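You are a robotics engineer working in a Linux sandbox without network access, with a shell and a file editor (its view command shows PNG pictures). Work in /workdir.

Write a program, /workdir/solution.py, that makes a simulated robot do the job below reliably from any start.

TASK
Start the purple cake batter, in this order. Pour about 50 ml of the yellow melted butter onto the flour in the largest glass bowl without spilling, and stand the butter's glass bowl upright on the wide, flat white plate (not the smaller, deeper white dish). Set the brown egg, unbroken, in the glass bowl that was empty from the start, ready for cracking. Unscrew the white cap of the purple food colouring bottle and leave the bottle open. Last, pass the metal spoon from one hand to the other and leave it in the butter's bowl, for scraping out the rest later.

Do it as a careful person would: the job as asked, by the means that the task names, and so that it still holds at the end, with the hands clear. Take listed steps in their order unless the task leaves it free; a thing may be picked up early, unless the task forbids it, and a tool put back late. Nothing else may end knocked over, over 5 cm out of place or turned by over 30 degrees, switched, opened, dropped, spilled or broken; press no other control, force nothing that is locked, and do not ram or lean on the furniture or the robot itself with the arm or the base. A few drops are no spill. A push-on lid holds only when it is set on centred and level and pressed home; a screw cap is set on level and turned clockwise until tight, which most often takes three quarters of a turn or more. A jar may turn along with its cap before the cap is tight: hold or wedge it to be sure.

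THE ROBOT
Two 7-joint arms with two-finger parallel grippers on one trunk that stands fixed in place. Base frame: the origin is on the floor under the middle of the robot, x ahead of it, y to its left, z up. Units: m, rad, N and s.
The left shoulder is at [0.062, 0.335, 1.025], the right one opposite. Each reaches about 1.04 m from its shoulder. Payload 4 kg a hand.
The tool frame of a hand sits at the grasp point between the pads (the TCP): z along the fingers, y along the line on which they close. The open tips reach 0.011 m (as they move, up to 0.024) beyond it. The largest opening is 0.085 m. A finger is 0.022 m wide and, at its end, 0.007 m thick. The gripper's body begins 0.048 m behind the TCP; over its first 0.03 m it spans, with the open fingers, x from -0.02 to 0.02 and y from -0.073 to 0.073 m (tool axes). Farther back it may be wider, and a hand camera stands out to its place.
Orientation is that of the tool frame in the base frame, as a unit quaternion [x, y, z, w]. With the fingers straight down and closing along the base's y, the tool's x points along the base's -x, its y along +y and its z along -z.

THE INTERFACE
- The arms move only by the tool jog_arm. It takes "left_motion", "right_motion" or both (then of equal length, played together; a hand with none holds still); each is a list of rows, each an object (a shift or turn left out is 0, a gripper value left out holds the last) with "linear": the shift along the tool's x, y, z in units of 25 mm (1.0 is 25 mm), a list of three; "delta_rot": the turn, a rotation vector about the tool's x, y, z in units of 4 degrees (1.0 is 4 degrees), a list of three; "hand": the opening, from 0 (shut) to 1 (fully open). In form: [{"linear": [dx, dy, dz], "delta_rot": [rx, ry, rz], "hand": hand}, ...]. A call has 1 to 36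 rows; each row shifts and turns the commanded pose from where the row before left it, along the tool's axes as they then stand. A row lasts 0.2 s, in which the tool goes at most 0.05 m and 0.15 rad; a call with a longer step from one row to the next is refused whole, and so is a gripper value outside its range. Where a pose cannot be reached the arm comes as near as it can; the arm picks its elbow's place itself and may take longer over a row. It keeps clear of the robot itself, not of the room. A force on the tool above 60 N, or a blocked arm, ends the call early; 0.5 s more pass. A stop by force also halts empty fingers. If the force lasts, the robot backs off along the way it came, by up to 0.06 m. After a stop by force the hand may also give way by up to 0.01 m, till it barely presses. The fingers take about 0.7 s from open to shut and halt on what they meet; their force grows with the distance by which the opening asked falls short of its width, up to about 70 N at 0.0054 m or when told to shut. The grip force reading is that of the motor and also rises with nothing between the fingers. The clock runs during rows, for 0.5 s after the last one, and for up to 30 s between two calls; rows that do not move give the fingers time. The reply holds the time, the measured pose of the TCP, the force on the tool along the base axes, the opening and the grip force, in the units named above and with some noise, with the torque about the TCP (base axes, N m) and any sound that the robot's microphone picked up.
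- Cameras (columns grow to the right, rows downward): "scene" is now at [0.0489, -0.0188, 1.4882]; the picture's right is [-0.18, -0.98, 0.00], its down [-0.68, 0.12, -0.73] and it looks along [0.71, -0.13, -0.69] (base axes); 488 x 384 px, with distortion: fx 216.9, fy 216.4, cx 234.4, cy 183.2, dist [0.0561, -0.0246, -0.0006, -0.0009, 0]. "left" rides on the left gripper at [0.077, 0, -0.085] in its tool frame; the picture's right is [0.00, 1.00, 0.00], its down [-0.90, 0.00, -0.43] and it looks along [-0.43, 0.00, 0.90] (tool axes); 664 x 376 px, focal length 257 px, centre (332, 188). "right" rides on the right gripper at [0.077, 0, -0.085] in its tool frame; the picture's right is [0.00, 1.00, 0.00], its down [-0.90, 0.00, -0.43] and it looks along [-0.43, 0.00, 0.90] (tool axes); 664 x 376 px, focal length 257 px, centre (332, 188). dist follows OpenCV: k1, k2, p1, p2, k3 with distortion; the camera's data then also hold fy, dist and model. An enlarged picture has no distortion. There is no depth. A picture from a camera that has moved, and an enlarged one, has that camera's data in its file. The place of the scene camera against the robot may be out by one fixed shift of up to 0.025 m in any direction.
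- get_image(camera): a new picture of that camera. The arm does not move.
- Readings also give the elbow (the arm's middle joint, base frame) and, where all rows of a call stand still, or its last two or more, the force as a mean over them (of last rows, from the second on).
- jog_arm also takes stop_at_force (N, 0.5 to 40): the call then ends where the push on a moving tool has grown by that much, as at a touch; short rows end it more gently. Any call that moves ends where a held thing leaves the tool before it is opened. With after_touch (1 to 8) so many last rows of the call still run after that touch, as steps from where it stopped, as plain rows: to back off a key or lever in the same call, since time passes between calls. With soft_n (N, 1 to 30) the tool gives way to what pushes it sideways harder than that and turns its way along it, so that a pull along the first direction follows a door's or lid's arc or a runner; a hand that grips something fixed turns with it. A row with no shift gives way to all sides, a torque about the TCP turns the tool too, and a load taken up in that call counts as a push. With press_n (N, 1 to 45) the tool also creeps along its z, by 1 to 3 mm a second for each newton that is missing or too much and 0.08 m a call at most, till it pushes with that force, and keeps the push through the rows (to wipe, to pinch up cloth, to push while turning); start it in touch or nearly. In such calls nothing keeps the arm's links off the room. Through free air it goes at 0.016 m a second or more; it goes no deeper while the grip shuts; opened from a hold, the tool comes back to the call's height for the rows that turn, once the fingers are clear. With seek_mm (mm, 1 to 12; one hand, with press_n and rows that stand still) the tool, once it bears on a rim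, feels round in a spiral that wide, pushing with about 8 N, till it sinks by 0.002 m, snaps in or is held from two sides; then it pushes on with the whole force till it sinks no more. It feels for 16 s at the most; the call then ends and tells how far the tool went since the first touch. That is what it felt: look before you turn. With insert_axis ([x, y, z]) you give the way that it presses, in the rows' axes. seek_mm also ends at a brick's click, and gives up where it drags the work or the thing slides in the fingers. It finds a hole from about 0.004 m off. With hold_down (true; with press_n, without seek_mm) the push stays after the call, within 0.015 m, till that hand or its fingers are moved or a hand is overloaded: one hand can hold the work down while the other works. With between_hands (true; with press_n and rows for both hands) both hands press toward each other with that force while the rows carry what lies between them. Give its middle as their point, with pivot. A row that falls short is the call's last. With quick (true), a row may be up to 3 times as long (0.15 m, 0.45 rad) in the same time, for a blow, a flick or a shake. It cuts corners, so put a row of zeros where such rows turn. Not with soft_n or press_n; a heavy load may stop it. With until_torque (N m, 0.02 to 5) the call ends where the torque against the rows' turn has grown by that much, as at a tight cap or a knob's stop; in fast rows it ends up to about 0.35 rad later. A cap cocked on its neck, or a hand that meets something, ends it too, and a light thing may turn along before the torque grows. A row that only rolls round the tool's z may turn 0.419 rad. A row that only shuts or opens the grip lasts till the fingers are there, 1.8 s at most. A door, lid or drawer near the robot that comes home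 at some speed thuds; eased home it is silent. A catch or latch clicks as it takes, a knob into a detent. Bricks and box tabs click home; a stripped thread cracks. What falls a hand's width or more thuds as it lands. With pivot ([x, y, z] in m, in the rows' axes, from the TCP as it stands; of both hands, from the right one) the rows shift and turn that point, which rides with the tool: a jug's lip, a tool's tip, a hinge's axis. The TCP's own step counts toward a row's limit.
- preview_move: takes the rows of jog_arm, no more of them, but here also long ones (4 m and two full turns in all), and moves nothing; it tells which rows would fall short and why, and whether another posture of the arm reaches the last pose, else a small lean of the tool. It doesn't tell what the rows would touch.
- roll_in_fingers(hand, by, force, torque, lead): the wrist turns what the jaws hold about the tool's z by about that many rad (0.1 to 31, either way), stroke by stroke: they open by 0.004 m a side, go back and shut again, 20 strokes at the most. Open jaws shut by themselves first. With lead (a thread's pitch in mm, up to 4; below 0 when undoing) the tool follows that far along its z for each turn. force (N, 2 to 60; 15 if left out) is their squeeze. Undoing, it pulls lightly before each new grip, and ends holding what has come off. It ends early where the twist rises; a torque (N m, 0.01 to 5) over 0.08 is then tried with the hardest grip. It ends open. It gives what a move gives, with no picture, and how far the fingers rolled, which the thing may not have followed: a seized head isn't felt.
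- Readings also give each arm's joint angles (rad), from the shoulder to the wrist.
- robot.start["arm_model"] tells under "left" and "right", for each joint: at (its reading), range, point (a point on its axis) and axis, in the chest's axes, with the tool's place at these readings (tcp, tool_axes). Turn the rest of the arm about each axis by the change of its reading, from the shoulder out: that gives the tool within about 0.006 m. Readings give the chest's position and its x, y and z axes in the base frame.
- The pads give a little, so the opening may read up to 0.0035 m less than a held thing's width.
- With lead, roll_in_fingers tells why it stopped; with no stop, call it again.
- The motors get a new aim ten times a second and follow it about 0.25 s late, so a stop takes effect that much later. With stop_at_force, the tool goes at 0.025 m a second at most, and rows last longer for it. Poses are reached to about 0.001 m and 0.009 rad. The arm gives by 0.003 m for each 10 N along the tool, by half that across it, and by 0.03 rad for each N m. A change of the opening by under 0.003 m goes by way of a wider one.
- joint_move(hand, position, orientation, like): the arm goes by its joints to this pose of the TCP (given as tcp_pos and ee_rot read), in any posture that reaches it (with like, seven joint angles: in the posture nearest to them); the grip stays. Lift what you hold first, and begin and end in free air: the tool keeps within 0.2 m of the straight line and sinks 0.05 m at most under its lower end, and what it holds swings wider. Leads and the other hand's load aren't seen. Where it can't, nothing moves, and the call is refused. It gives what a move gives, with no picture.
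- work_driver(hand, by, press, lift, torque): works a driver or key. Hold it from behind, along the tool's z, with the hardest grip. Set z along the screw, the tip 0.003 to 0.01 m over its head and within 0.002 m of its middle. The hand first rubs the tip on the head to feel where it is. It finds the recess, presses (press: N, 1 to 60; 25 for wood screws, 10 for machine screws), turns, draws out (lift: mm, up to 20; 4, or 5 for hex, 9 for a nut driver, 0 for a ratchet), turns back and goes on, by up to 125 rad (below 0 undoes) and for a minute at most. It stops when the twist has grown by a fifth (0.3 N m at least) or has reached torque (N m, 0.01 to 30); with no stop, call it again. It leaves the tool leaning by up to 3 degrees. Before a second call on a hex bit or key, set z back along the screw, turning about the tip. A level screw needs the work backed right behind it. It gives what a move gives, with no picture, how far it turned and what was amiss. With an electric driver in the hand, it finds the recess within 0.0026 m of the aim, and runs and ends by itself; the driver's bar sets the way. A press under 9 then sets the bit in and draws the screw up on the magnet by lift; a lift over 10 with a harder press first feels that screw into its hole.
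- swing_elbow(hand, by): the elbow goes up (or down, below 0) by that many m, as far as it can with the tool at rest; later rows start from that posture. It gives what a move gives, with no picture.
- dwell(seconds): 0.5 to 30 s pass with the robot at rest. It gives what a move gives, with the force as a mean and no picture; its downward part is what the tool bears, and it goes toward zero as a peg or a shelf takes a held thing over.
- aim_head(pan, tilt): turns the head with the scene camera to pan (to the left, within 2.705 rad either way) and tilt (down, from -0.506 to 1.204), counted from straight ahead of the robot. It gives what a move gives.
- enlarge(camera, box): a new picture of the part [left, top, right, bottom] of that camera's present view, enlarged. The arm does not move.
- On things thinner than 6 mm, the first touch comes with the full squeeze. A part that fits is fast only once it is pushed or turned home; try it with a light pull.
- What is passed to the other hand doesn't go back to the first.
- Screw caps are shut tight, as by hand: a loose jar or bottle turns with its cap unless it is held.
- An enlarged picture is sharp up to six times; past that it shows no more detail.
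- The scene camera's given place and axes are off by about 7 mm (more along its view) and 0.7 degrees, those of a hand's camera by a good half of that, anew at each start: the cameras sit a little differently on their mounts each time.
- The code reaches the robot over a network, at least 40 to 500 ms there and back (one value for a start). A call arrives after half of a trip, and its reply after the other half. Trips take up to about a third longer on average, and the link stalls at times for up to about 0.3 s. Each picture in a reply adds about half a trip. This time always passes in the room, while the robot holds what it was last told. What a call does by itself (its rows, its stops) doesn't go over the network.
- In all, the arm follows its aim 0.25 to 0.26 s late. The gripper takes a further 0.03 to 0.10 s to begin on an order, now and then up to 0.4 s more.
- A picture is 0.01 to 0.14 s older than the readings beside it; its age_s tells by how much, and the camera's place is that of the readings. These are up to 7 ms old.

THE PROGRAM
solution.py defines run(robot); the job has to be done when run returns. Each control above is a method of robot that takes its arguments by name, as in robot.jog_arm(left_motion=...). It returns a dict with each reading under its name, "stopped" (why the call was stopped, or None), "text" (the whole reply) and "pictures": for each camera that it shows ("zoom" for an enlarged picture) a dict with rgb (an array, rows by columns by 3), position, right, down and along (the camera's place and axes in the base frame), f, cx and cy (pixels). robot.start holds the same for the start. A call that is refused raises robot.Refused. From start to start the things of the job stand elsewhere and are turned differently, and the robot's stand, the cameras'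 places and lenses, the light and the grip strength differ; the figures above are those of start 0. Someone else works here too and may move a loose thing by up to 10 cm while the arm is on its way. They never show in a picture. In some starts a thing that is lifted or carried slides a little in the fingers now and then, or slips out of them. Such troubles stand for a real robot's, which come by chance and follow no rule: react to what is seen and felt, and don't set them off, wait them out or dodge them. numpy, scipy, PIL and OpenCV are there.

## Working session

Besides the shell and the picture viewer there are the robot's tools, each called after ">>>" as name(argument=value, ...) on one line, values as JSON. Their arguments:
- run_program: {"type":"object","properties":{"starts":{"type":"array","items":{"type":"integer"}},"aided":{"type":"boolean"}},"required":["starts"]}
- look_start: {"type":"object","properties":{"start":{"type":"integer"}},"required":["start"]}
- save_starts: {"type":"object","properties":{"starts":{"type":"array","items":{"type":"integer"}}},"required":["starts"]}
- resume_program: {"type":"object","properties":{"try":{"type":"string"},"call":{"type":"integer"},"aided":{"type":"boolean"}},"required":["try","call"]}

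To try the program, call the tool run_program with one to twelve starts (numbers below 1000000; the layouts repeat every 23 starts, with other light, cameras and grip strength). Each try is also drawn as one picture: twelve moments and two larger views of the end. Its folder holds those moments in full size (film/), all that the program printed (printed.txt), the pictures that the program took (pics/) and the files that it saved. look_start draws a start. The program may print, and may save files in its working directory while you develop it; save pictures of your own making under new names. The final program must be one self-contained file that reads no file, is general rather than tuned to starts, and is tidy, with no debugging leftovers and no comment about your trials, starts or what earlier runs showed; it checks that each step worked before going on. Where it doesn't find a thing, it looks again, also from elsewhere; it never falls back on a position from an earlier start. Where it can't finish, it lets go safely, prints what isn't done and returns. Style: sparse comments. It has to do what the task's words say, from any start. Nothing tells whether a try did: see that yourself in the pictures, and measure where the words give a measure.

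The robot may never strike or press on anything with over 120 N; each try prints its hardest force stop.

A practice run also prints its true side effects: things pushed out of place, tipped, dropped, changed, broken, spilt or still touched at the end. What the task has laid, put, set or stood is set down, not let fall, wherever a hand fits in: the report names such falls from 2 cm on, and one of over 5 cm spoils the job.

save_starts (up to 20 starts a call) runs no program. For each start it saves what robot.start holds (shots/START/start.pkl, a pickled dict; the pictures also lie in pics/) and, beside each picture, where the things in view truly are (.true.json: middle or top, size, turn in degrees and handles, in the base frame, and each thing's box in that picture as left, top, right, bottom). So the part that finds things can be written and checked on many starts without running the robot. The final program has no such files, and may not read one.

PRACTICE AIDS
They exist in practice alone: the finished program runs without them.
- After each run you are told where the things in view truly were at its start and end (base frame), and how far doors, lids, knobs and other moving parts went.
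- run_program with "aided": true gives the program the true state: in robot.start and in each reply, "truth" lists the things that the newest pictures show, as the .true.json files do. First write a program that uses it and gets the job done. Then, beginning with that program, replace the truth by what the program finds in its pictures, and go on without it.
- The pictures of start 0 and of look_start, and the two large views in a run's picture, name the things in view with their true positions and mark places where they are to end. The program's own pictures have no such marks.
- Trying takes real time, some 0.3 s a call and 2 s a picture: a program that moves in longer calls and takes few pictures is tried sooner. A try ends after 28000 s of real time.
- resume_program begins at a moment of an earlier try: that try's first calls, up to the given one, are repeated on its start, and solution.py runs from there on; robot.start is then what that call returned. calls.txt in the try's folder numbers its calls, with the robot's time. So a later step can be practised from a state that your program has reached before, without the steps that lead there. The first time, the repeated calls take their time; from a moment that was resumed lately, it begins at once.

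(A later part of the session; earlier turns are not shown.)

```bash
cd /workdir; cat dev/src/e_bench.py dev/src/b_rig.py
```

```text
# ---------------------------------------------------------------- keeping track of the things

class Bench:
    """Where the things are, and how to look for them."""

    def __init__(self, rig):
        self.rig = rig
        self.table = TABLE_HEIGHT
        self.mounts = {}
        self.at = {}
        self.held = {}
        self.capped = True
        self.clutter = np.zeros((0, 4))
        self.edge = None
        self.overview = None

    def pose(self, name):
        if name in self.held:
            hand, grip = self.held[name]
            return self.rig.pose(hand) @ grip
        return self.at[name]

    def load(self, hand):
        return next((name for name, (holder, _) in self.held.items() if holder == hand), None)

    def pick_up(self, hand, name):
        self.held[name] = (hand, self.rig.pose(hand).inverse() @ self.pose(name))
        self.at.pop(name, None)

    def put_down(self, name):
        self.at[name] = self.pose(name)
        del self.held[name]

    def solids(self, but=()):
        return [self.pose(name).place(SOLIDS[name]) for name in {*self.at, *self.held} if name not in but]

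    def arm(self, hand):
        rig = self.rig
        return np.vstack([rig.pose(hand).place(hand_spheres(rig.opening(hand))), rig.chain[hand].links(rig.joints(hand))])

    def stands_in(self, point, name, radius):
        return name in self.at and norm((point[:2] - self.at[name].p[:2])) < radius

    def floor_at(self, point):
        if self.stands_in(point, "plate", 0.06):
            return self.table + PLATE_FLOOR
        return self.table

    def view(self, camera, showing=None, point=None, half=None):
        """A new picture, with the robot and its loads masked; with a point, enlarged to that much (m) round it."""
        loads = [self.pose(name).place(SOLIDS[name]) for name in self.held if name != showing]
        hiding = np.vstack([self.arm(hand) for hand in HANDS] + loads)
        mount = self.mounts.get(camera)
        if camera == "scene" and point is not None and self.overview is not None:
            whole = self.overview
            whole.mount = mount or whole.mount
        else:
            whole = View(self.rig.call("get_image", camera=camera)["pictures"][camera], mount, camera, hiding)
        if camera == "scene":
            self.overview = whole
        if point is None:
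            return whole
        reach = np.minimum(half / whole.pixel_size(point) * whole.size / whole.size[1], whole.size / 2)
        middle = np.clip(whole.project(point), reach, whole.size - reach)
        box = np.concatenate([middle - reach, middle + reach]).round().astype(int).tolist()
        return View(self.rig.call("enlarge", camera=camera, box=box)["pictures"]["zoom"], mount, camera, hiding)

    def scan(self):
        """The whole worktop, enlarged in three parts."""
        return [self.view("scene", point=np.array([0.55, y, self.table + 0.02]), half=0.27) for y in (0.33, 0, -0.33)]

    def sight(self, name, view, near):
        """(score, pose) of a thing in one picture."""
        if name in self.held:
            if name == "spoon":
                return match_spoon(view, self.pose(name), self.rig.pose(self.held[name][0]), (0.024, 0.024, 0.6))
            return match_bowl(view, self.pose(name))
        if name in RIMS:
            return find_bowl(view, name, self.floor_at, near)
        if name == "egg":
            return find_egg(view, self.floor_at, near)
        if name == "bottle":
            return find_bottle(view, self.table, near, self.capped)
        return {"plate": find_plate, "spoon": find_spoon}[name](view, self.table, near)

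    def note(self, name, views, near=None):
        """Takes a thing's pose from the picture that shows it best; tells whether any did."""
        found = best_of(filter(None, (self.sight(name, view, near) for view in views)), 0)
        if found and name in self.held:
            hand = self.held[name][0]
            self.held[name] = (hand, self.rig.pose(hand).inverse() @ found[1])
        elif found:
            self.at[name] = found[1]
        return bool(found)

    def locate(self, name, *cameras):
        """Looks for a thing round its last known place, with one camera after the other."""
        if name not in self.at and name not in self.held:
            return False
        near = self.pose(name).p
        half = 0.13 if name in self.held else 0.2
        return any(self.note(name, [self.view(camera, name, near if camera == "scene" else None, half)], near)
                   for camera in cameras)

    def map_table(self, views):
        """The table's outline, and the other things on it as low obstacles."""
        cell = 8
        bare = seen = 0
        for view in views:
            known = View(view.picture, view.mount, view.name, np.vstack([view.spheres, *self.solids()]) + [0, 0, 0, 0.006])
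            plan = Plan(known, self.table + 0.01, WORKTOP[0], (0.48, 0.8))
            wood = (plan.read(view.plain) < 0.55) & (np.abs(plan.read(view.red)) < 0.08)
            bare, seen = np.maximum(bare, wood * plan.seen), np.maximum(seen, plan.seen)
        bare, seen = (ndimage.uniform_filter(share.astype(float), cell)[::cell, ::cell] for share in (bare, seen))
        points = plan.points[::cell, ::cell]
        self.edge = hull(points[ndimage.binary_opening(bare > 0.9, iterations=2)][:, :2])
        taken = points[seen - bare > 0.3]
        taken = taken[distance_outside(taken[:, :2], self.edge) < -0.01]
        self.clutter = np.column_stack([taken + 0.022 * Z, np.full(len(taken), 0.012)])


# ---------------------------------------------------------------- finding a way

def shortfall(room, wanted):
    return max(0.0, 1 - room / wanted) ** 2


class Planner:
    """Chooses among poses and ways by the room that they leave, to the things and in the joints."""
    SWING_COST = 2.5

    def __init__(self, rig, bench):
        self.rig, self.bench = rig, bench
        self.chance = np.random.default_rng(0)
        self.scatter = 0.0

    def rate(self, hand, q, poses, but=()):
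        """How awkward a path is (inf where it cannot be done), and the joint angles at its end."""
        bench, chain = self.bench, self.rig.chain[hand]
        path = poses[:1] + (sample_path(poses, 0.015, 0.1) if len(poses) > 1 else [])
        track = chain.track(q, path[:-1:2] + path[-1:])
        margin = min(map(chain.margin, track)) if track else 0
        if margin < 0.03:
            return np.inf, q
        tool, load = hand_spheres(self.rig.opening(hand)), bench.load(hand)
        hands = np.vstack([pose.place(tool) for pose in path])
        carried = [(pose @ bench.held[load][1]).place(SOLIDS[load]) for pose in path if load]
        moving = np.vstack([hands, *carried, *map(chain.links, track[::3])])
        low = moving[moving[:, 2] - moving[:, 3] < bench.table + 0.14]
        gaps = [clearance(low, solid) for solid in bench.solids([*but, load])]
        to_robot = clearance(hands, TRUNK)
        if OTHER[hand] not in but:
            to_robot = min(to_robot, clearance(moving, bench.arm(OTHER[hand])))
        if min(gaps, default=1) < 0.001 or to_robot < 0.001 or np.min(hands[:, 2] - hands[:, 3]) < bench.table - 0.004:
            return np.inf, q
        cost = 6 * sum(shortfall(gap, 0.025) for gap in gaps) + 3 * shortfall(to_robot, 0.035)
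        cost += min(shortfall(clearance(low, bench.clutter), 0.02), 2.5)
        cost += 5 * shortfall(margin, 0.4) + 0.7 * shortfall(min(abs(q[5]) for q in track), 0.35)
        return cost, track[-1]

    def own_cost(self, hand, poses, but=()):
        """The cost of a path from the posture that suits it best, and that posture."""
        rated = [(self.rate(hand, q, poses, but)[0], q) for q in self.rig.chain[hand].postures(poses[0])]
        return min(rated, key=lambda r: r[0], default=(np.inf, None))

    def routes(self, hand, goal):
        start = self.rig.pose(hand)
        yield 0.0, [goal]
        for extra, rise, round_about in ((0.05, 0, False), (0.15, 0.035, False), (0.3, 0.08, False), (0.4, 0.03, True),
                                         (0.5, 0.14, False), (0.7, 0.12, True)):
            height = max(start.p[2], goal.p[2]) + rise
            up, over = self.aloft(hand, start, height), self.aloft(hand, goal, height)
            middle = (up.p + over.p) / 2
            if not round_about:
                yield extra, [up, over, goal]
            elif self.bench.load(hand) != "butter":
                yield extra, [up, Pose(middle, downward(self.rig.away(hand, middle), 0.2)), over, goal]

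    def aloft(self, hand, pose, height):
        """The pose raised to at least that height, and drawn in if the arm needs it."""
        chain = self.rig.chain[hand]
        reach = max(0.7, norm(chain.span(pose)))
        pose = pose.raised_to(max(pose.p[2], height))
        for _ in range(20):
            if norm(chain.span(pose)) > reach:
                pose = pose.shifted(-0.01 * heading(bearing(chain.span(pose))))
        return pose

    def choose(self, hand, options, but=()):
        """Of (preference, poses) options the best one: its poses, and a route to them or a posture to swing into."""
        rig = self.rig
        best, least = None, np.inf
        options = [(preference + self.scatter * self.chance.random(), poses) for preference, poses in options]
        rated = []
        for preference, poses in sorted(options, key=lambda o: o[0]):
            if len(rated) > 3 and preference > sorted(r[0] for r in rated)[3]:
                break
            own, posture = self.own_cost(hand, poses, but)
            rated.append((preference + own, preference, poses, posture))
        for bound, preference, poses, posture in sorted(rated, key=lambda r: r[0]):
            if bound + 0.3 >= least:
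                break
            if not self.bench.load(hand) and bound + self.SWING_COST < least:
                best, least = (poses, None, posture), bound + self.SWING_COST
            for extra, route in self.routes(hand, poses[0]):
                if bound + extra >= least:
                    break
                way, q = self.rate(hand, rig.joints(hand), [rig.pose(hand), *route])
                total = preference + extra + way + (self.rate(hand, q, poses, but)[0] if way < least else 0)
                if total < least:
                    best, least = (poses, route, None), total
        print("PLAN", hand, len(options), len(rated), round(least, 2), best and ("swing" if best[1] is None else len(best[1])))
        if best is None:
            raise Trouble(f"the {hand} hand finds no way")
        return best

    def go(self, hand, options, but=()):
        """Brings the hand to the first pose of the best option; returns that option's poses."""
        rig = self.rig
        poses, route, posture = self.choose(hand, options, but)
        if route is None:
            height = self.bench.table + 0.25
            rig.move(hand, self.aloft(hand, rig.pose(hand), height))
            rig.swing(hand, self.aloft(hand, poses[0], height), posture)
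            route = poses[:1]
        pace = {None: {}, "butter": dict(speed=0.11, spin=0.4, ease=3)}.get(self.bench.load(hand), dict(speed=0.14, ease=2))
        rig.move(hand, *route, **pace)
        return poses

    def park(self, hand):
        side = SIDE[hand]
        rest = Pose(np.array([0.3, 0.55 * side, self.bench.table + 0.35]), downward(0.3 * side, 0.3))
        if self.rig.pose(hand).gap(rest)[0] > 0.02 or self.rig.pose(hand).gap(rest)[1] > 0.1:
            self.go(hand, [(0, [rest])])


# ---------------------------------------------------------------- the robot

FULL_OPENING = 0.085
ROW_SHIFT, ROW_TURN = 0.025, deg(4)
TRUNK = np.vstack([beads([0.02, -0.3, 0.93], [0.02, 0.3, 0.93], 0.11, 9), beads([-0.04, 0, 1.1], [-0.04, 0, 1.5], 0.13, 5)])


def hand_spheres(width):
    """The hand at this opening, with its camera and wrist, in the tool frame."""
    half, tip = width / 2, np.interp(width, [0, 0.042, 0.065, 0.085], [0.024, 0.022, 0.0175, 0.011])
    side = np.array([[x, half + 0.005, tip - z, 0.0075] for x in (-0.005, 0.005) for z in (0.007, 0.016, 0.025, 0.034)]
                    + [[0, half + 0.013, tip - 0.046, 0.016], [0, half + 0.027, tip - 0.051, 0.017],
                       [0, 0.6 * half + 0.039, -0.048, 0.018], [0, 0.25 * half + 0.049, -0.068, 0.018],
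                       [0, 0.55 * half + 0.013, -0.05, 0.019], [0, 0.03, -0.08, 0.025], [0.058, 0.025, -0.151, 0.028]])
    middle = [[0, 0, -0.075, 0.03], [-0.04, 0, -0.1, 0.026], [0.082, 0, -0.097, 0.021], [0.055, 0, -0.11, 0.018]]
    return np.vstack([side, side * [1, -1, 1, 1], middle, beads(-0.115 * Z, -0.155 * Z, 0.042, 3), beads(-0.19 * Z, -0.31 * Z, 0.047, 5)])


class Rig:
    """The robot's controls in terms of poses."""

    def __init__(self, robot):
        self.robot = robot
        self.state = dict(robot.start)
        chest = Pose(np.array(self.state["chest position"]), np.array(self.state["chest axes"]).T)
        self.chain = {hand: Chain(self.state["arm_model"][hand], chest) for hand in HANDS}
        self.asked = dict.fromkeys(HANDS, FULL_OPENING)

    def call(self, name, **arguments):
        try:
            reply = getattr(self.robot, name)(**arguments)
        except self.robot.Refused as refusal:
            raise Trouble(f"{name} was refused: {refusal}") from refusal
        self.state.update(reply)
        return reply

    def pose(self, hand):
        return Pose(np.array(self.state[hand + "_tcp_pos"]), Rotation.from_quat(self.state[hand + "_ee_rot"]).as_matrix())

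    def joints(self, hand):
        return np.array(self.state[hand + "_joint angles"])

    def opening(self, hand):
        return self.state[hand + "_opening"]

    def squeeze(self, hand):
        return self.state[hand + "_grip_force"]

    def gripping(self, hand):
        return self.opening(hand) > self.asked[hand] + 0.0005 and self.squeeze(hand) > 3

    def away(self, hand, point):
        """The heading from the hand's shoulder to a point."""
        return bearing(point - self.chain[hand].shoulder)

    def jog(self, hand, rows, **options):
        return self.call("jog_arm", **{hand + "_motion": rows}, **options)["stopped"]

    def glide(self, hand, *goals, speed=0.2, spin=0.65, ease=1, **options):
        """Goes through the poses on straight lines; returns why the robot stopped early, if it did."""
        path = [self.pose(hand)]
        path += sample_path([*path, *goals], 0.2 * speed, 0.2 * spin, ease)
        steps = [a.inverse() @ b for a, b in zip(path, path[1:])]
        rows = [{"linear": (s.p / ROW_SHIFT).tolist(), "delta_rot": (turn_of(s.R) / ROW_TURN).tolist()} for s in steps]
        for first in range(0, len(rows), 36):
            stopped = self.jog(hand, rows[first:first + 36], **options)
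            if stopped:
                return stopped
        return None

    def move(self, hand, *goals, **options):
        """A glide that has to arrive."""
        for _ in range(2):
            stopped = self.glide(hand, *goals, **options)
            shift, twist = self.pose(hand).gap(goals[-1])
            if stopped or shift > 0.03 or twist > 0.2:
                break
            if shift < 0.0035 and twist < 0.03:
                return
            goals = goals[-1:]
        raise Trouble(f"the {hand} hand did not arrive: {stopped or 'it fell short'}")

    def feel(self, hand, goal, force, speed=0.01):
        """Creeps toward the goal; tells whether the hand met something."""
        return bool(self.glide(hand, goal, speed=speed, ease=0, stop_at_force=force))

    def grip(self, hand, width):
        self.asked[hand] = width
        self.jog(hand, [{"hand": float(np.clip(width / FULL_OPENING, 0, 1))}])

    def wait(self, seconds):
        self.call("dwell", seconds=seconds)

    def swing(self, hand, goal, like):
        self.call("joint_move", hand=hand, position=goal.p.tolist(),
                  orientation=Rotation.from_matrix(goal.R).as_quat().tolist(), like=list(map(float, like)))
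```

```bash
cd /workdir; cat dev/src/d_things.py
```

```text
# ---------------------------------------------------------------- the things

TABLE_HEIGHT = 0.85
WORKTOP = (np.array([0.62, 0.0]), np.array([0.45, 0.8]))
RIMS = {"butter": (0.0595, 0.056), "empty": (0.0683, 0.060), "mixing": (0.0986, 0.089)}
BOWL_FLOOR = 0.004
# Inside the butter's bowl: depth under the rim, and radius there.
DEPTHS, RADII = np.array([[0, 58], [12, 55.5], [24, 52], [35, 46.9], [43, 41], [49, 33], [52, 22]]).T / 1000
PLATE_RADIUS, PLATE_HEIGHT, PLATE_FLOOR = 0.099, 0.019, 0.007
EGG_WIDTH, EGG_LENGTH = 0.043, 0.057
EGG = lathe([(t * EGG_LENGTH / 2 + 0.002, EGG_WIDTH / 2 * np.sqrt(1 - t * t) * (0.995 - 0.11 * t))
             for t in np.sin(np.linspace(-1.5, 1.5, 17))], 28)
BOTTLE = lathe([(0.001, 0.015), (0.004, 0.0165), (0.066, 0.0165), (0.073, 0.0145), (0.079, 0.011)])
CAP_FOOT, CAP_HEIGHT, CAP_RADIUS = 0.083, 0.016, 0.012
CAP = lathe([(0, CAP_RADIUS), (CAP_HEIGHT - 0.001, CAP_RADIUS), (CAP_HEIGHT, CAP_RADIUS - 0.001)])
# Along the spoon, half its width there, and the height of its edge as it lies.
SPOON_SIDE = np.array([[-94.5, 2, 2], [-90, 5.3, 2.5], [-60, 5.5, 6], [-20, 4, 10], [15, 3, 15], [27, 3.5, 15],
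                       [33, 7, 12], [40, 14, 11.5], [50, 18, 11], [60, 19.5, 11], [70, 18, 11], [80, 14.5, 11],
                       [90, 8, 11], [94.5, 3, 11]]) / 1000
SPOON = np.vstack([SPOON_SIDE, SPOON_SIDE[::-1] * [1, -1, 1]])
SPOON_SCOOP = 0.062


def spoon_edge(along):
    return np.column_stack([along] + [np.interp(along, SPOON_SIDE[:, 0], SPOON_SIDE[:, k]) for k in (1, 2)])


def ring(height, radius, size):
    points = circle(height * Z, radius, count=int(5 * radius / size) + 1)
    return np.column_stack([points, np.full(len(points), size)])


def bowl_spheres(radius, height):
    return np.vstack([ring(height - 0.005, radius - 0.003, 0.007), ring(0.6 * height, 0.93 * radius - 0.01, 0.013),
                      ring(0.3 * height, 0.78 * radius - 0.011, 0.014), ring(0.013, 0.3 * radius, 0.014)])


SOLIDS = {
    **{name: bowl_spheres(*rim) for name, rim in RIMS.items()},
    "plate": np.vstack([ring(0.008, 0.091, 0.012), ring(-0.013, 0.066, 0.024), ring(-0.02, 0.028, 0.03)]),
    "egg": beads(-0.004 * Z, 0.009 * Z, 0.023, 2),
    "bottle": beads(0.014 * Z, 0.085 * Z, 0.018, 7),
    "cap": beads(0.008 * Z, 0.008 * Z, 0.014, 1),
    "spoon": np.array([[x, 0, z - 0.002, max(y, 0.007)] for x, y, z in spoon_edge(np.linspace(-0.09, 0.085, 18))]),
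}


def region(near, span):
    return WORKTOP if near is None else (near[:2], span)


def within(point, near):
    centre, span = region(near, 0.2)
    return bool(np.all(np.abs(point[:2] - centre) < span))


def best_of(found, least):
    """The (score, pose) with the highest score, if that is high enough."""
    return max((f for f in found if f[0] > least), key=lambda f: f[0], default=None)


def seen_values(view, image, points):
    pixels = view.project(points)
    return view.read(image, pixels)[view.shows(pixels)]


def looks_like(view, name, rim):
    """Whether the table shows through the glass, and the butter where it should."""
    radius, height = RIMS[name]
    if name == "mixing":
        points = circle(rim, 0.88 * radius)
    else:
        points = np.vstack([circle(rim - (height - 0.012) * Z, r, count=30) for r in (0.01, 0.02, 0.03)])
    red, plain = seen_values(view, view.red, points), seen_values(view, view.plain, points)
    if len(red) < 15:
        return name != "mixing"
    return np.percentile(plain, 30) < 0.6 or name == "butter" and np.percentile(red, 25) < -0.04


def find_rim(view, name, floor, near=None, slack=0.014):
    """The centre of a glass bowl's rim and the pixels on it."""
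    radius, height = RIMS[name]
    dark = view.smooth[0]
    width = 2 * int(min(0.003 / view.pixel_size(at_height(region(near, 0)[0], floor)), 15) + 1.5) + 1
    bright = cv2.morphologyEx(dark, cv2.MORPH_CLOSE, np.ones((width, width), np.uint8))
    lines = np.minimum((bright - dark) / (bright + 25), 0.2)
    found = []
    for level in floor + height + np.linspace(-0.7 * slack, 0.7 * slack, 3):
        plan = Plan(view, level, *region(near, radius + 0.16))
        flat = plan.read(lines)
        score = plan.mean(flat, radius - 0.0025, radius + 0.0025, 0.4) - plan.mean(flat, radius + 0.007, radius + 0.011, 0.3)
        for guess in plan.best(score, 3, 0.01):
            centre, pixels = fit_rim(view, lambda x: (x, radius, Z), guess, (0.008, 0.004, 0.003))
            if len(pixels) > 50 and abs(centre[2] - floor - height) < slack + 0.004 and looks_like(view, name, centre):
                found.append((centre, pixels))
    return max(found, key=lambda f: len(f[1]), default=None)


def find_bowl(view, name, floor_at, near):
    """The pose of an upright bowl's foot; floor_at tells the height that it stands on at a place."""
    radius, height = RIMS[name]
    found = find_rim(view, name, floor_at(region(near, 0)[0]), near)
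    if found is None:
        return None
    centre, pixels = found
    floor = floor_at(centre)
    fit = least_squares(lambda x: circle_misses(view, pixels, at_height(x, floor + height), radius), centre[:2])
    return len(pixels), upright(fit.x, floor)


def find_plate(view, table, near):
    plan = Plan(view, table + PLATE_HEIGHT, *region(near, 0.28))
    flat = plan.read(view.plain)
    white = flat * (plan.read(view.smooth[1]) > 0.55 * view.table_colour[1]) * (np.abs(plan.read(view.red)) < 0.16)
    score = plan.mean(white, 0.075, 0.094, 0.4) - plan.mean(flat, 0.105, 0.115, 0.35)
    found = []
    for guess in plan.best(score, 3, 0.3):
        def edge(x, by=0.0):
            return view.project(circle(at_height(x, guess[2]), PLATE_RADIUS + by, count=60))

        x, support = fit_outline(view, view.plain, 0.15, lambda x: [edge(x)], guess[:2], guess, (0.01, 0.005))
        inner, outer = edge(x, -0.005), edge(x, 0.005)
        seen = view.shows(inner) & view.shows(outer)
        falls = np.sum((view.read(view.plain, inner) - view.read(view.plain, outer) > 0.25) & seen)
        if falls > 0.6 * max(seen.sum(), 24):
            found.append((falls / len(inner) + support, upright(x, table)))
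    return best_of(found, 0.75)


def blobs(mask, least):
    count, _, stats, centres = cv2.connectedComponentsWithStats(mask.astype(np.uint8))
    return [(centres[k], stats[k, cv2.CC_STAT_AREA]) for k in range(1, count) if stats[k, cv2.CC_STAT_AREA] >= least]


def egg_pose(x, floor):
    """An egg that stands (x, y) or lies (x, y, heading)."""
    if len(x) == 2:
        return upright(x, floor + EGG_LENGTH / 2 - 0.002)
    return Pose(at_height(x, floor + EGG_WIDTH / 2), axes(heading(x[2]), Z))


def find_egg(view, floor_at, near):
    brown = (view.red > 0.13) & (view.smooth[2] < 1.1 * view.smooth[1]) & (view.smooth[0] > 45)
    found = []
    for pixel, size in blobs(ndimage.binary_opening(brown, iterations=2), 40):
        guess = view.on_plane(pixel, (floor_at(WORKTOP[0]) + 0.025) * Z)[0]
        if not (within(guess, near) and 0.3 < size / abs(area(hull(view.project(EGG + guess)))) < 1.7):
            continue
        floor = floor_at(guess)
        benefit_of_doubt = 0.08 if angle_between(view.camera.p - guess, Z) < deg(35) else 0.3
        for start in [guess[:2]] + [[*guess[:2], a] for a in np.arange(4) * np.pi / 2]:
            x, support = fit_outline(view, np.minimum(view.red, 0.3), 0.04,
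                                     lambda x: [hull(view.project(egg_pose(x, floor).apply(EGG)))],
                                     start, guess, (0.008, 0.004, 0.003))
            found.append((support + benefit_of_doubt * (len(x) == 2 and support > 0.55), egg_pose(x, floor)))
            if support > 0.85:
                break
    return best_of(found, 0.55)


def find_bottle(view, table, near, capped):
    """The pose of the purple bottle's foot."""
    parts = [BOTTLE, CAP + CAP_FOOT * Z] if capped else [BOTTLE]
    purple = ndimage.binary_opening(view.purple)
    standing_out = 0.6 * view.plain + 0.4 * cv2.GaussianBlur(purple.astype(np.float32), (0, 0), 0.8)
    shifts = np.column_stack([np.mgrid[-0.03:0.031:0.003, -0.03:0.031:0.003].reshape(2, -1).T, np.zeros(21 * 21)])
    found = []
    for pixel, size in blobs(purple, 25):
        guess = view.on_plane(pixel, (table + 0.058) * Z)[0]
        if not (within(guess, near) and 1.2e-4 < size * view.pixel_size(guess) ** 2 < 5e-3):
            continue
        feet = at_height(guess, table) + shifts
        pixels = view.project(feet[:, None] + np.vstack(parts)[::3] * [0.85, 0.85, 1])
        foot = feet[np.argmax(np.mean(np.where(view.shows(pixels), view.read(standing_out, pixels), 0.45), 1))]
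        x, support = fit_outline(view, standing_out, 0.1,
                                 lambda x: [hull(view.project(part + at_height(x, table))) for part in parts],
                                 foot[:2], guess, (0.005, 0.003, 0.002))
        found.append((support, upright(x, table)))
    return best_of(found, 0.35)


def whiteness(view, foot):
    """How much of a cap standing on this point shows white."""
    red, green, blue = np.moveaxis(seen_values(view, view.rgb, foot + CAP * [0.5, 0.5, 0.6] + 0.004 * Z), -1, 0)
    white = (np.minimum(np.minimum(red, green), blue) > 0.72 * np.maximum(red, blue)) & (green > 0.45 * view.table_colour[1])
    return white.mean() if len(white) > 20 else np.nan


def find_spoon(view, table, near):
    """The pose of the lying spoon: its middle on the table, x toward its scoop."""
    plan = Plan(view, table + 0.011, *region(near, 0.26))
    flat = plan.read(view.plain)
    angles = np.arange(180) * 2 * np.pi / 180
    turns = np.array([turn(a * Z) for a in angles])
    line = spoon_edge(np.linspace(-0.085, 0.015, 20)) * [1, 0, 1] - [SPOON_SCOOP, 0, 0.011]
    guesses = []
    for scoop in plan.best(plan.mean(flat, 0, 0.014) - plan.mean(flat, 0.036, 0.044, 0.4), 10, 0.15):
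        pixels = [view.project(scoop + np.einsum("aij,nj->ani", turns, line + side * Y)) for side in (0, -0.011, 0.011)]
        middle, left, right = (view.read(view.plain, p) for p in pixels)
        score = np.mean(np.clip(middle - np.maximum(left, right), 0, 0.5) * view.shows(pixels[0]), 1)
        angle = angles[score.argmax()]
        guesses.append((score.max(), [*(scoop - SPOON_SCOOP * heading(angle))[:2], angle]))
    found = []
    for score, guess in sorted(guesses, key=lambda g: -g[0])[:3]:
        if score > 0.06:
            x, support = fit_outline(view, view.plain, 0.1, lambda x: [view.project(upright(x, table, x[2]).apply(SPOON))],
                                     guess, at_height(guess, table), (0.005, 0.004, 0.003))
            found.append((support, upright(x, table, x[2])))
    return best_of(found, 0.5)


def match_spoon(view, guess, frame, spans):
    """The spoon near a guess, shifted along the frame's x and z and turned about its y by up to these spans."""
    edge = spoon_edge(np.linspace(-0.088, 0.09, 30))
    inner, outer = (np.vstack([edge + by * Y, (edge + by * Y) * [1, -1, 1]]) for by in (-0.0022, 0.0022))
    points = (frame.inverse() @ guess).apply(np.vstack([inner, outer]))
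    best, score = np.zeros(3), 0.0
    for reach, step in ((np.array(spans), np.array([0.003, 0.003, 0.03])), (np.array([0.003, 0.003, 0.03]), np.array([0.001, 0.001, 0.008]))):
        xs, zs, angles = (b + np.arange(-r, r + s / 2, s) for b, r, s in zip(best, reach, step))
        shifts = np.array([[x, 0, z] for x in xs for z in zs])
        score = -1.0
        for angle in angles:
            pixels = view.project(frame.apply(points @ turn(angle * Y).T + shifts[:, None]))
            colours, seen = np.split(view.read(view.rgb, pixels), 2, 1), np.logical_and(*np.split(view.shows(pixels), 2, 1))
            contrast = np.minimum(np.abs(colours[0] - colours[1]).max(-1) / (0.25 * view.table_colour[0]), 1)
            scores = (np.sum(contrast * seen, 1) + 0.3 * 10) / (seen.sum(1) + 10)
            if scores.max() > score:
                score, found = scores.max(), np.array([*shifts[scores.argmax(), ::2], angle])
        best = found
    return best_of([(score, frame @ Pose(best[0] * X + best[1] * Z, turn(best[2] * Y)) @ frame.inverse() @ guess)], 0.55)


def match_bowl(view, guess):
    """The butter's bowl near a guess, at any tilt."""
    radius, height = RIMS["butter"]

    def top(x):
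        return guess @ Pose(height * Z + x[:3], turn([x[3], x[4], 0]))

    found = []
    for reaches in ((0.005, 0.003, 0.002), (0.02, 0.012, 0.006, 0.003, 0.002)):
        x, pixels = fit_rim(view, lambda x: (top(x).p, radius, top(x).R[:, 2]), np.zeros(5), reaches)
        found.append((len(pixels), top(x) @ Pose(-height * Z, np.eye(3))))
    return best_of(found, 40)


def gauge_butter(view, bowl):
    """The ml of butter in its level bowl, from the width of the surface; None where that does not show."""
    rim = bowl.apply(RIMS["butter"][1] * Z)

    def step_at(depth):
        inner, outer = (view.project(circle(rim - depth * Z, np.interp(depth, DEPTHS, RADII) + by)) for by in (-0.0012, 0.0012))
        return np.mean(np.clip(view.read(view.red, outer) - view.read(view.red, inner), 0, 0.08) * view.shows(outer))

    depth = max(np.arange(0.02, DEPTHS[-1], 0.0003), key=step_at)
    x = np.array([0, 0, -depth, np.interp(depth, DEPTHS, RADII)])
    for reach in (0.004, 0.002):
        scale, outline = view.pixel_size(rim + x[:3]), view.project(circle(rim + x[:3], x[3]))
        pixels = edge_points(view, -view.red, 0.025, outline, reach / scale, max(0.0004 / scale, 1))
        if len(pixels) < 30:
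            return None
        fit = least_squares(lambda v: np.append(circle_misses(view, pixels, rim + v[:3], v[3]), 0.3 * v[:2]), x,
                            loss="cauchy", f_scale=reach / 8)
        x = fit.x
    print("GAUGE", x, len(pixels), np.sum(np.abs(fit.fun) < 0.0005))
    return butter_under(np.interp(-x[3], -RADII, DEPTHS)) if np.sum(np.abs(fit.fun) < 0.0005) > 30 else None


def butter_under(depth, tilt=0.0):
    """The ml that the bowl holds up to a surface that lies this far under its lip, at this tilt."""
    depths = np.linspace(0, DEPTHS[-1], 400)
    radii = np.interp(depths, DEPTHS, RADII)
    reach = np.clip((RADII[0] - (depths * np.cos(tilt) - depth) / max(np.sin(tilt), 1e-9)) / radii, -1, 1)
    return float(np.mean(radii ** 2 * (np.arccos(reach) - reach * np.sqrt(1 - reach ** 2))) * DEPTHS[-1] * 1e6)


def tilt_that_leaves(ml):
    tilts = deg(np.arange(80, 5, -1.0))
    return float(np.interp(ml, [butter_under(0, tilt) for tilt in tilts], tilts))


def calibrate(sightings):
    """The table's height and each camera's offset, from (view, bowl, centre, pixels) of rims seen from several sides."""
    cameras = sorted({view.name for view, *_ in sightings})
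    bowls = sorted({bowl for _, bowl, *_ in sightings})
    places = [np.mean([c[:2] for _, b, c, _ in sightings if b == bowl], 0) for bowl in bowls]
    spread = np.concatenate([[0.02] * 3 + [0.012] * 3 if c == "scene" else [0.004] * 3 + [0.007] * 3 for c in cameras])

    def unpack(x):
        mounts = {c: Pose(m[:3], turn(m[3:])) for c, m in zip(cameras, x[1:1 + len(spread)].reshape(-1, 6))}
        return x[0], mounts, dict(zip(bowls, x[1 + len(spread):].reshape(-1, 2)))

    def misses(x):
        height, mounts, centres = unpack(x)
        found = []
        for view, bowl, _, pixels in sightings:
            view.mount = mounts[view.name]
            radius, rise = RIMS[bowl]
            found.append(circle_misses(view, pixels[::2], at_height(centres[bowl], height + rise), radius) / 0.0006)
        return np.concatenate(found + [x[1:1 + len(spread)] / spread, [(height - TABLE_HEIGHT) / 0.001]])

    start = np.concatenate([[TABLE_HEIGHT], 0 * spread, *places])
    return unpack(least_squares(misses, start, loss="soft_l1", x_scale="jac", max_nfev=60).x)[:2]
```

```bash
cd /workdir; cat dev/src/c_view.py; cat dev/dbg.py
```

```text
# ---------------------------------------------------------------- pictures

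class View:
    """A picture with its camera; mount is the camera's measured offset from its given place."""

    def __init__(self, picture, mount=None, name=None, spheres=()):
        self.picture, self.name = picture, name
        self.rgb = np.asarray(picture["rgb"], np.float32)
        self.given = Pose(np.array(picture["position"]), axes(picture["along"], np.array(picture["right"])))
        self.mount = mount or Pose(np.zeros(3), np.eye(3))
        self.focal = np.array([picture["f"], picture.get("fy", picture["f"])])
        self.centre = np.array([picture["cx"], picture["cy"]]) - 0.5
        self.dist = np.array(picture.get("dist", np.zeros(5)))
        self.size = np.array(self.rgb.shape[1::-1])
        self.spheres = spheres

    @property
    def camera(self):
        return self.given @ self.mount

    def project(self, points):
        local = self.camera.inverse().apply(points)
        depth = np.maximum(local[..., 2], 1e-3)
        x, y = np.clip(local[..., 0] / depth, -3, 3), np.clip(local[..., 1] / depth, -3, 3)
        k1, k2, p1, p2, k3 = self.dist
        rr = np.minimum(x * x + y * y, 3.0)
        gain = 1 + rr * (k1 + rr * (k2 + rr * k3))
        bent = [x * gain + 2 * p1 * x * y + p2 * (rr + 2 * x * x), y * gain + p1 * (rr + 2 * y * y) + 2 * p2 * x * y]
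        return np.stack(bent, -1) * self.focal + self.centre

    def rays(self, pixels):
        flat = (np.reshape(pixels, (-1, 2)) - self.centre) / self.focal
        if self.dist.any():
            flat = cv2.undistortPoints(flat[:, None], np.eye(3), self.dist).reshape(-1, 2)
        rays = np.column_stack([flat, np.ones(len(flat))]) @ self.camera.R.T
        return rays / np.linalg.norm(rays, axis=1, keepdims=True)

    def on_plane(self, pixels, point, normal=Z):
        rays, eye = self.rays(pixels), self.camera.p
        return eye + rays * (((point - eye) @ normal) / (rays @ normal))[:, None]

    def pixel_size(self, point):
        return max(float((point - self.camera.p) @ self.camera.R[:, 2]), 0.02) / self.focal[0]

    @staticmethod
    def read(image, pixels):
        grid = np.asarray(pixels, np.float32)
        grid = grid.reshape(-1, *grid.shape[-2:])
        values = cv2.remap(image, grid[..., 0], grid[..., 1], cv2.INTER_LINEAR, borderMode=cv2.BORDER_REPLICATE)
        return values.reshape(pixels.shape[:-1] + image.shape[2:])

    @cached_property
    def unhidden(self):
        """1 where the robot itself is not in the way."""
        mask = np.ones(self.rgb.shape[:2], np.float32)
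        for *centre, radius in self.spheres:
            ray = np.array(centre) - self.camera.p
            if ray @ self.camera.R[:, 2] > 1.3 * radius and norm(ray) > 0.045:
                outline = self.project(circle(np.array(centre), radius, ray, 16))
                cv2.fillConvexPoly(mask, outline.round().astype(np.int32), 0)
        mask[[0, -1]] = mask[:, [0, -1]] = 0
        return mask

    def shows(self, pixels):
        return self.read(self.unhidden, pixels) > 0.99

    @cached_property
    def smooth(self):
        return np.moveaxis(cv2.GaussianBlur(self.rgb, (0, 0), 0.7), 2, 0)

    @cached_property
    def table_colour(self):
        r, g, b = self.smooth
        table = (r > g) & (g - b > 0.22 * r) & (r - g < 1.2 * (g - b)) & (r > 50)
        return np.median(self.smooth[:, table], 1) if table.sum() > 200 else np.array([220.0, 170, 70])

    @cached_property
    def plain(self):
        """0 on the yellow table, 1 on white, metal and purple."""
        (r, g, b), (tr, tg, tb) = self.smooth, self.table_colour
        return 1 - np.clip((g - b) / (self.smooth.max(0) + 8) / ((tg - tb) / (tr + 8)), 0, 1.2)

    @cached_property
    def red(self):
        """0 on the table and on grey, above it on the egg, below it on butter."""
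        (r, g, b), (tr, tg, tb) = self.smooth, self.table_colour
        return ((r - g) - (tr - tg) / (tg - tb) * (g - b)) / (self.smooth.max(0) + 20)

    @cached_property
    def purple(self):
        r, g, b = self.smooth
        return (b > 1.3 * g + 10) & (r > 1.15 * g + 4) & (r < 1.35 * b)


def circle(centre, radius, normal=Z, count=120):
    frame = axes(normal, X if abs(unit(normal)[0]) < 0.9 else Y)
    angles = np.arange(count) * 2 * np.pi / count
    return centre + radius * (np.outer(np.cos(angles), frame[:, 0]) + np.outer(np.sin(angles), frame[:, 1]))


def lathe(profile, count=40):
    """Points of a solid of revolution from (height, radius) pairs."""
    return np.vstack([circle(height * Z, radius, count=count) for height, radius in profile])


def hull(pixels):
    return pixels[cv2.convexHull(pixels.astype(np.float32), returnPoints=False)[:, 0]]


def area(polygon):
    following = np.roll(polygon, -1, 0)
    return 0.5 * np.sum(polygon[:, 0] * following[:, 1] - polygon[:, 1] * following[:, 0])


def spaced(polygon, count):
    closed = np.vstack([polygon, polygon[:1]])
    marks = np.concatenate([[0], np.cumsum(np.linalg.norm(np.diff(closed, axis=0), axis=1))])
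    at = np.arange(count) / count * marks[-1]
    return np.column_stack([np.interp(at, marks, closed[:, 0]), np.interp(at, marks, closed[:, 1])])


def outward(outline):
    along = np.roll(outline, -1, 0) - np.roll(outline, 1, 0)
    normals = np.column_stack([along[:, 1], -along[:, 0]]) * np.sign(area(outline))
    return normals / (np.linalg.norm(normals, axis=1, keepdims=True) + 1e-9)


def distance_outside(pixels, polygon):
    """Signed distance of pixels from a polygon."""
    sides = np.roll(polygon, -1, 0) - polygon
    offsets = pixels[:, None] - polygon
    share = np.clip(np.sum(offsets * sides, 2) / (np.sum(sides * sides, 1) + 1e-12), 0, 1)
    distances = np.linalg.norm(offsets - share[..., None] * sides, axis=2)
    rows, nearest = np.arange(len(pixels)), distances.argmin(1)
    side = offsets[rows, nearest, 0] * sides[nearest, 1] - offsets[rows, nearest, 1] * sides[nearest, 0]
    return distances[rows, nearest] * np.sign(side * area(polygon))


def peaks(response, offsets):
    """Place and height of each row's highest value, between samples."""
    rows = np.arange(len(response))
    k = np.clip(np.argmax(response, 1), 1, response.shape[1] - 2)
    a, b, c = response[rows, k - 1], response[rows, k], response[rows, k + 1]
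    shift = np.clip(0.5 * (a - c) / np.minimum(a - 2 * b + c, -1e-9), -1, 1)
    return offsets[k] + shift * (offsets[1] - offsets[0]), np.where((b >= a) & (b >= c), b, 0)


def profiles(view, image, outline, reach, width):
    """The image across an outline, in steps of a third of the width (pixels)."""
    normals = outward(outline)
    offsets = np.arange(-reach - 4 * width, reach + 4 * width, width / 3)
    across = view.read(image, outline[:, None] + offsets[:, None] * normals[:, None])
    return ndimage.gaussian_filter1d(across, 2.2, axis=1), offsets, normals


def rim_points(view, centre, radius, normal, reach):
    """Pixels on the dark line of a glass rim, within reach (m) of the given circle."""
    scale = view.pixel_size(centre)
    outline = view.project(circle(centre, radius, normal))
    across, offsets, normals = profiles(view, view.rgb[..., 0], outline, reach / scale, max(0.0013 / scale, 0.9))
    before, after = np.roll(across, 8, 1), np.roll(across, -8, 1)
    sides = np.minimum(before, after)
    depth = np.where(sides > across, (0.5 * (before + after) - across) / (sides + 25), 0)
    found, strength = peaks(depth[:, 10:-10], offsets[10:-10])
    pixels = outline + found[:, None] * normals
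    return pixels[(strength > 0.05) & view.shows(pixels)]


def circle_misses(view, pixels, centre, radius, normal=Z):
    """How far, in m, the rays through these pixels pass by a circle."""
    normal = unit(normal)
    spokes = view.on_plane(pixels, centre, normal) - centre
    lengths = np.linalg.norm(spokes, axis=1)
    across = np.cross(view.rays(pixels), np.cross(normal, spokes))
    across /= np.linalg.norm(across, axis=1, keepdims=True)
    return (lengths - radius) * np.abs(np.sum(across * spokes, 1)) / lengths


def fit_rim(view, rim, x, reaches):
    """Fits rim(x) -> (centre, radius, normal) to a dark rim; returns x and the pixels that agree."""
    x = np.array(x, float)
    tolerance = max(0.0009, 0.7 * view.pixel_size(rim(x)[0]))
    for reach in reaches:
        pixels = rim_points(view, *rim(x), reach)
        if len(pixels) < 20:
            return x, pixels[:0]
        fit = least_squares(lambda v: circle_misses(view, pixels, *rim(v)), x, loss="cauchy",
                            f_scale=max(reach / 8, tolerance / 2), max_nfev=30)
        x = fit.x
    return x, pixels[np.abs(fit.fun) < tolerance]


def edge_points(view, image, floor, outline, reach, width, wanted=True):
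    """Pixels within reach of an outline where the image falls off outward."""
    across, offsets, normals = profiles(view, image, outline, reach, width)
    fall = np.roll(across, 4, 1) - np.roll(across, -4, 1)
    shift, strength = peaks(fall[:, 10:-10], offsets[10:-10])
    return (outline + shift[:, None] * normals)[wanted & view.shows(outline) & (strength > floor)]


def fit_outline(view, image, floor, outlines, x, place, reaches):
    """Fits outlines(x) -> polygons to where the image falls off; returns x and the share that agrees."""
    x, scale = np.array(x, float), view.pixel_size(place)
    tolerance = max(0.001, 0.8 * scale)
    for reach in reaches:
        polygons, edges, sought = outlines(x), [], 0
        for polygon in polygons:
            outline = spaced(polygon, 100 // len(polygons))
            free = np.min([distance_outside(outline, other) for other in polygons], 0) > -1.5
            edges.append(edge_points(view, image, floor, outline, reach / scale, max(0.0006 / scale, 1), free))
            sought += np.sum(free & view.shows(outline))
        pixels = np.vstack(edges)
        if len(pixels) < 15:
            return x, 0.0
        fit = least_squares(lambda v: np.min([distance_outside(pixels, polygon) for polygon in outlines(v)], 0) * scale,
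                            x, loss="cauchy", f_scale=max(reach / 5, tolerance / 2), x_scale="jac", max_nfev=15)
        x = fit.x
    return x, np.sum(np.abs(fit.fun) < tolerance) / max(sought, 50)


class Plan:
    """A view laid flat on a level plane."""
    CELL = 0.002

    def __init__(self, view, height, near, span):
        xs, ys = (np.arange(c - s, c + s, self.CELL) for c, s in zip(near, np.broadcast_to(span, 2)))
        self.points = np.stack([*np.meshgrid(xs, ys, indexing="ij"), np.full((len(xs), len(ys)), height)], -1)
        self.view, self.pixels = view, view.project(self.points)
        self.seen = view.shows(self.pixels).astype(np.float32)

    def read(self, image):
        return self.view.read(image, self.pixels)

    def mean(self, flat, inner, outer, least=0.55):
        """The mean over a ring about each point; nan where too little of the ring is seen."""
        size = int(outer / self.CELL) + 1
        radii = np.hypot(*np.mgrid[-size:size + 1, -size:size + 1]) * self.CELL
        ring = ((radii >= inner) & (radii <= outer)).astype(np.float32)
        total, weight = (cv2.filter2D(a, -1, ring / ring.sum(), borderType=cv2.BORDER_CONSTANT)
                         for a in (flat * self.seen, self.seen))
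        return np.where(weight > least, total / np.maximum(weight, least), np.nan)

    def best(self, score, count, floor):
        score = np.nan_to_num(score, nan=-9)
        rows, columns = np.nonzero((score == ndimage.maximum_filter(score, 15)) & (score > floor))
        order = np.argsort(-score[rows, columns])[:count]
        return self.points[rows[order], columns[order]]
import builtins as _b, pickle as _pk, traceback as _tb
def print(*a):
    with open('log.txt','a') as f: _b.print(*a,file=f)
np.set_printoptions(precision=4, suppress=True, linewidth=200)
def truth(rig, name):
    for t in rig.state.get('truth', []):
        if t['name'] == name: return t
def show(rig, hand, tag=''):
    s=rig.state
    print(f"[{tag}] t={s['time_s']} {hand} p={s[hand+'_tcp_pos']} q={s[hand+'_joint angles']} F={s[hand+'_contact_force']} T={s[hand+'_torque']} open={s[hand+'_opening']} gf={s[hand+'_grip_force']} stop={s.get('stopped')}")
def extra(reply):
    return [l for l in reply['text'].split('\n') if not l.startswith(('left joints','right joints','left_','right_','time_s','chest','head pan'))]
def hop(rig, hand, goal):
    qs=rig.chain[hand].postures(goal)
    q=max(qs,key=rig.chain[hand].margin)
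    rig.swing(hand,goal,q)
    show(rig,hand,'hop')
def snap(rig,cam): return View(rig.call('get_image',camera=cam)['pictures'][cam],rig.mount[cam])
def zoom_at(rig,cam,view,p,half):
    u,v=view.project(np.array(p)); W,H=view.size; r=half/view.pixel_size(np.array(p))
    return View(rig.call('enlarge',camera=cam,box=[int(max(0,u-r*W/H)),int(max(0,v-r)),int(min(W,u+r*W/H)),int(min(H,v+r))])['pictures']['zoom'],rig.mount[cam])
def tr(rig,*names):
    for t in rig.state.get('truth',[]):
        if t['name'] in names: print('    truth',{k:v for k,v in t.items() if k!='size'})
import time as _time
_call=Rig.call
def _timed(self,name,**a):
    t=_time.time(); s=self.state['time_s']; r=_call(self,name,**a)
    with open('wall.txt','a') as f: f.write(f"{_time.strftime('%H:%M:%S')} {name} sim {self.state['time_s']-s:.1f} wall {_time.time()-t:.1f}\n")
    with open('calls.pkl','ab') as f: _pk.dump((name,a,{k:v for k,v in r.items() if k!='pictures'}),f)
    return r
Rig.call=_timed
_N={'butter':'glass butter bowl','empty':'spare glass bowl','mixing':'large glass mixing bowl','plate':'side plate','egg':'egg','bottle':'food colouring bottle','spoon':'spoon','cap':'bottle cap'}
_MID={'butter':0.0285,'empty':0.03,'mixing':0.045,'plate':0.01,'egg':0.0015,'bottle':0.048,'spoon':0.009}
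_note=Bench.note
def _noted(self,name,views,near=None):
    t=_time.time(); ok=_note(self,name,views,near); T=truth(self.rig,_N[name])
    s=f"  t={self.rig.state['time_s']} pic{_count[0]} note {name} {views[0].name} {ok}"
    if ok:
        P=self.pose(name); c=P.apply(_MID[name]*Z); s+=f" at {c} yaw {np.degrees(bearing(P.R[:,0])):.0f} tilt {np.degrees(angle_between(P.R[:,2],Z)):.1f}"
        if T: s+=f" ERR {np.round(1000*(c-T['centre']),1)}"
    if T: s+=f" true {T['centre']} yaw {T['yaw']} tilt {T['tilt']}"
    print(s); return ok
Bench.note=_noted
_count=[0]
_call2=Rig.call
def _logged(self,name,**a):
    r=_call2(self,name,**a); _count[0]+=1
    if name=='jog_arm':
        h='left' if 'left_motion' in a else 'right'; rows=a[h+'_motion']
        if 'hand' in rows[0] or r['stopped'] or 'stop_at_force' in a: show(self,h,f"{_count[0]} {'grip' if 'hand' in rows[0] else 'jog'}")
        odd=[l for l in extra(r) if l and not l.startswith('stopped in row')]
        if odd: print('   text',_count[0],odd)
    return r
Rig.call=_logged
for _n in ('survey','pour_butter','stand_bowl','set_egg','open_bottle','lay_cap','pass_spoon','leave_spoon','recover','give_up'):
    def _wrap(f,n):
        def g(self,*a):
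            print(f"=== {n} t={self.rig.state['time_s']} call {_count[0]} {_time.strftime('%H:%M:%S')}")
            with open(f'state_{n}.pkl','wb') as o: _pk.dump(_state(self),o)
            return f(self,*a)
        return g
    setattr(Job,_n,_wrap(getattr(Job,_n),_n))
def _state(job):
    b=job.bench; P=lambda p:(p.p.tolist(),p.R.tolist())
    return dict(call=_count[0],table=float(b.table),mounts={k:P(v) for k,v in b.mounts.items()},at={k:P(v) for k,v in b.at.items()},held={k:(v[0],P(v[1])) for k,v in b.held.items()},capped=b.capped,
        clutter=b.clutter.round(3).tolist(),edge=None if b.edge is None else b.edge.tolist(),asked=job.rig.asked,
        job={k:(v.tolist() if isinstance(v,np.ndarray) else v) for k,v in job.__dict__.items() if k not in('rig','bench','planner')})
def run(robot):
    try: Job(robot).do()
    except Exception: print(_tb.format_exc()); raise
```

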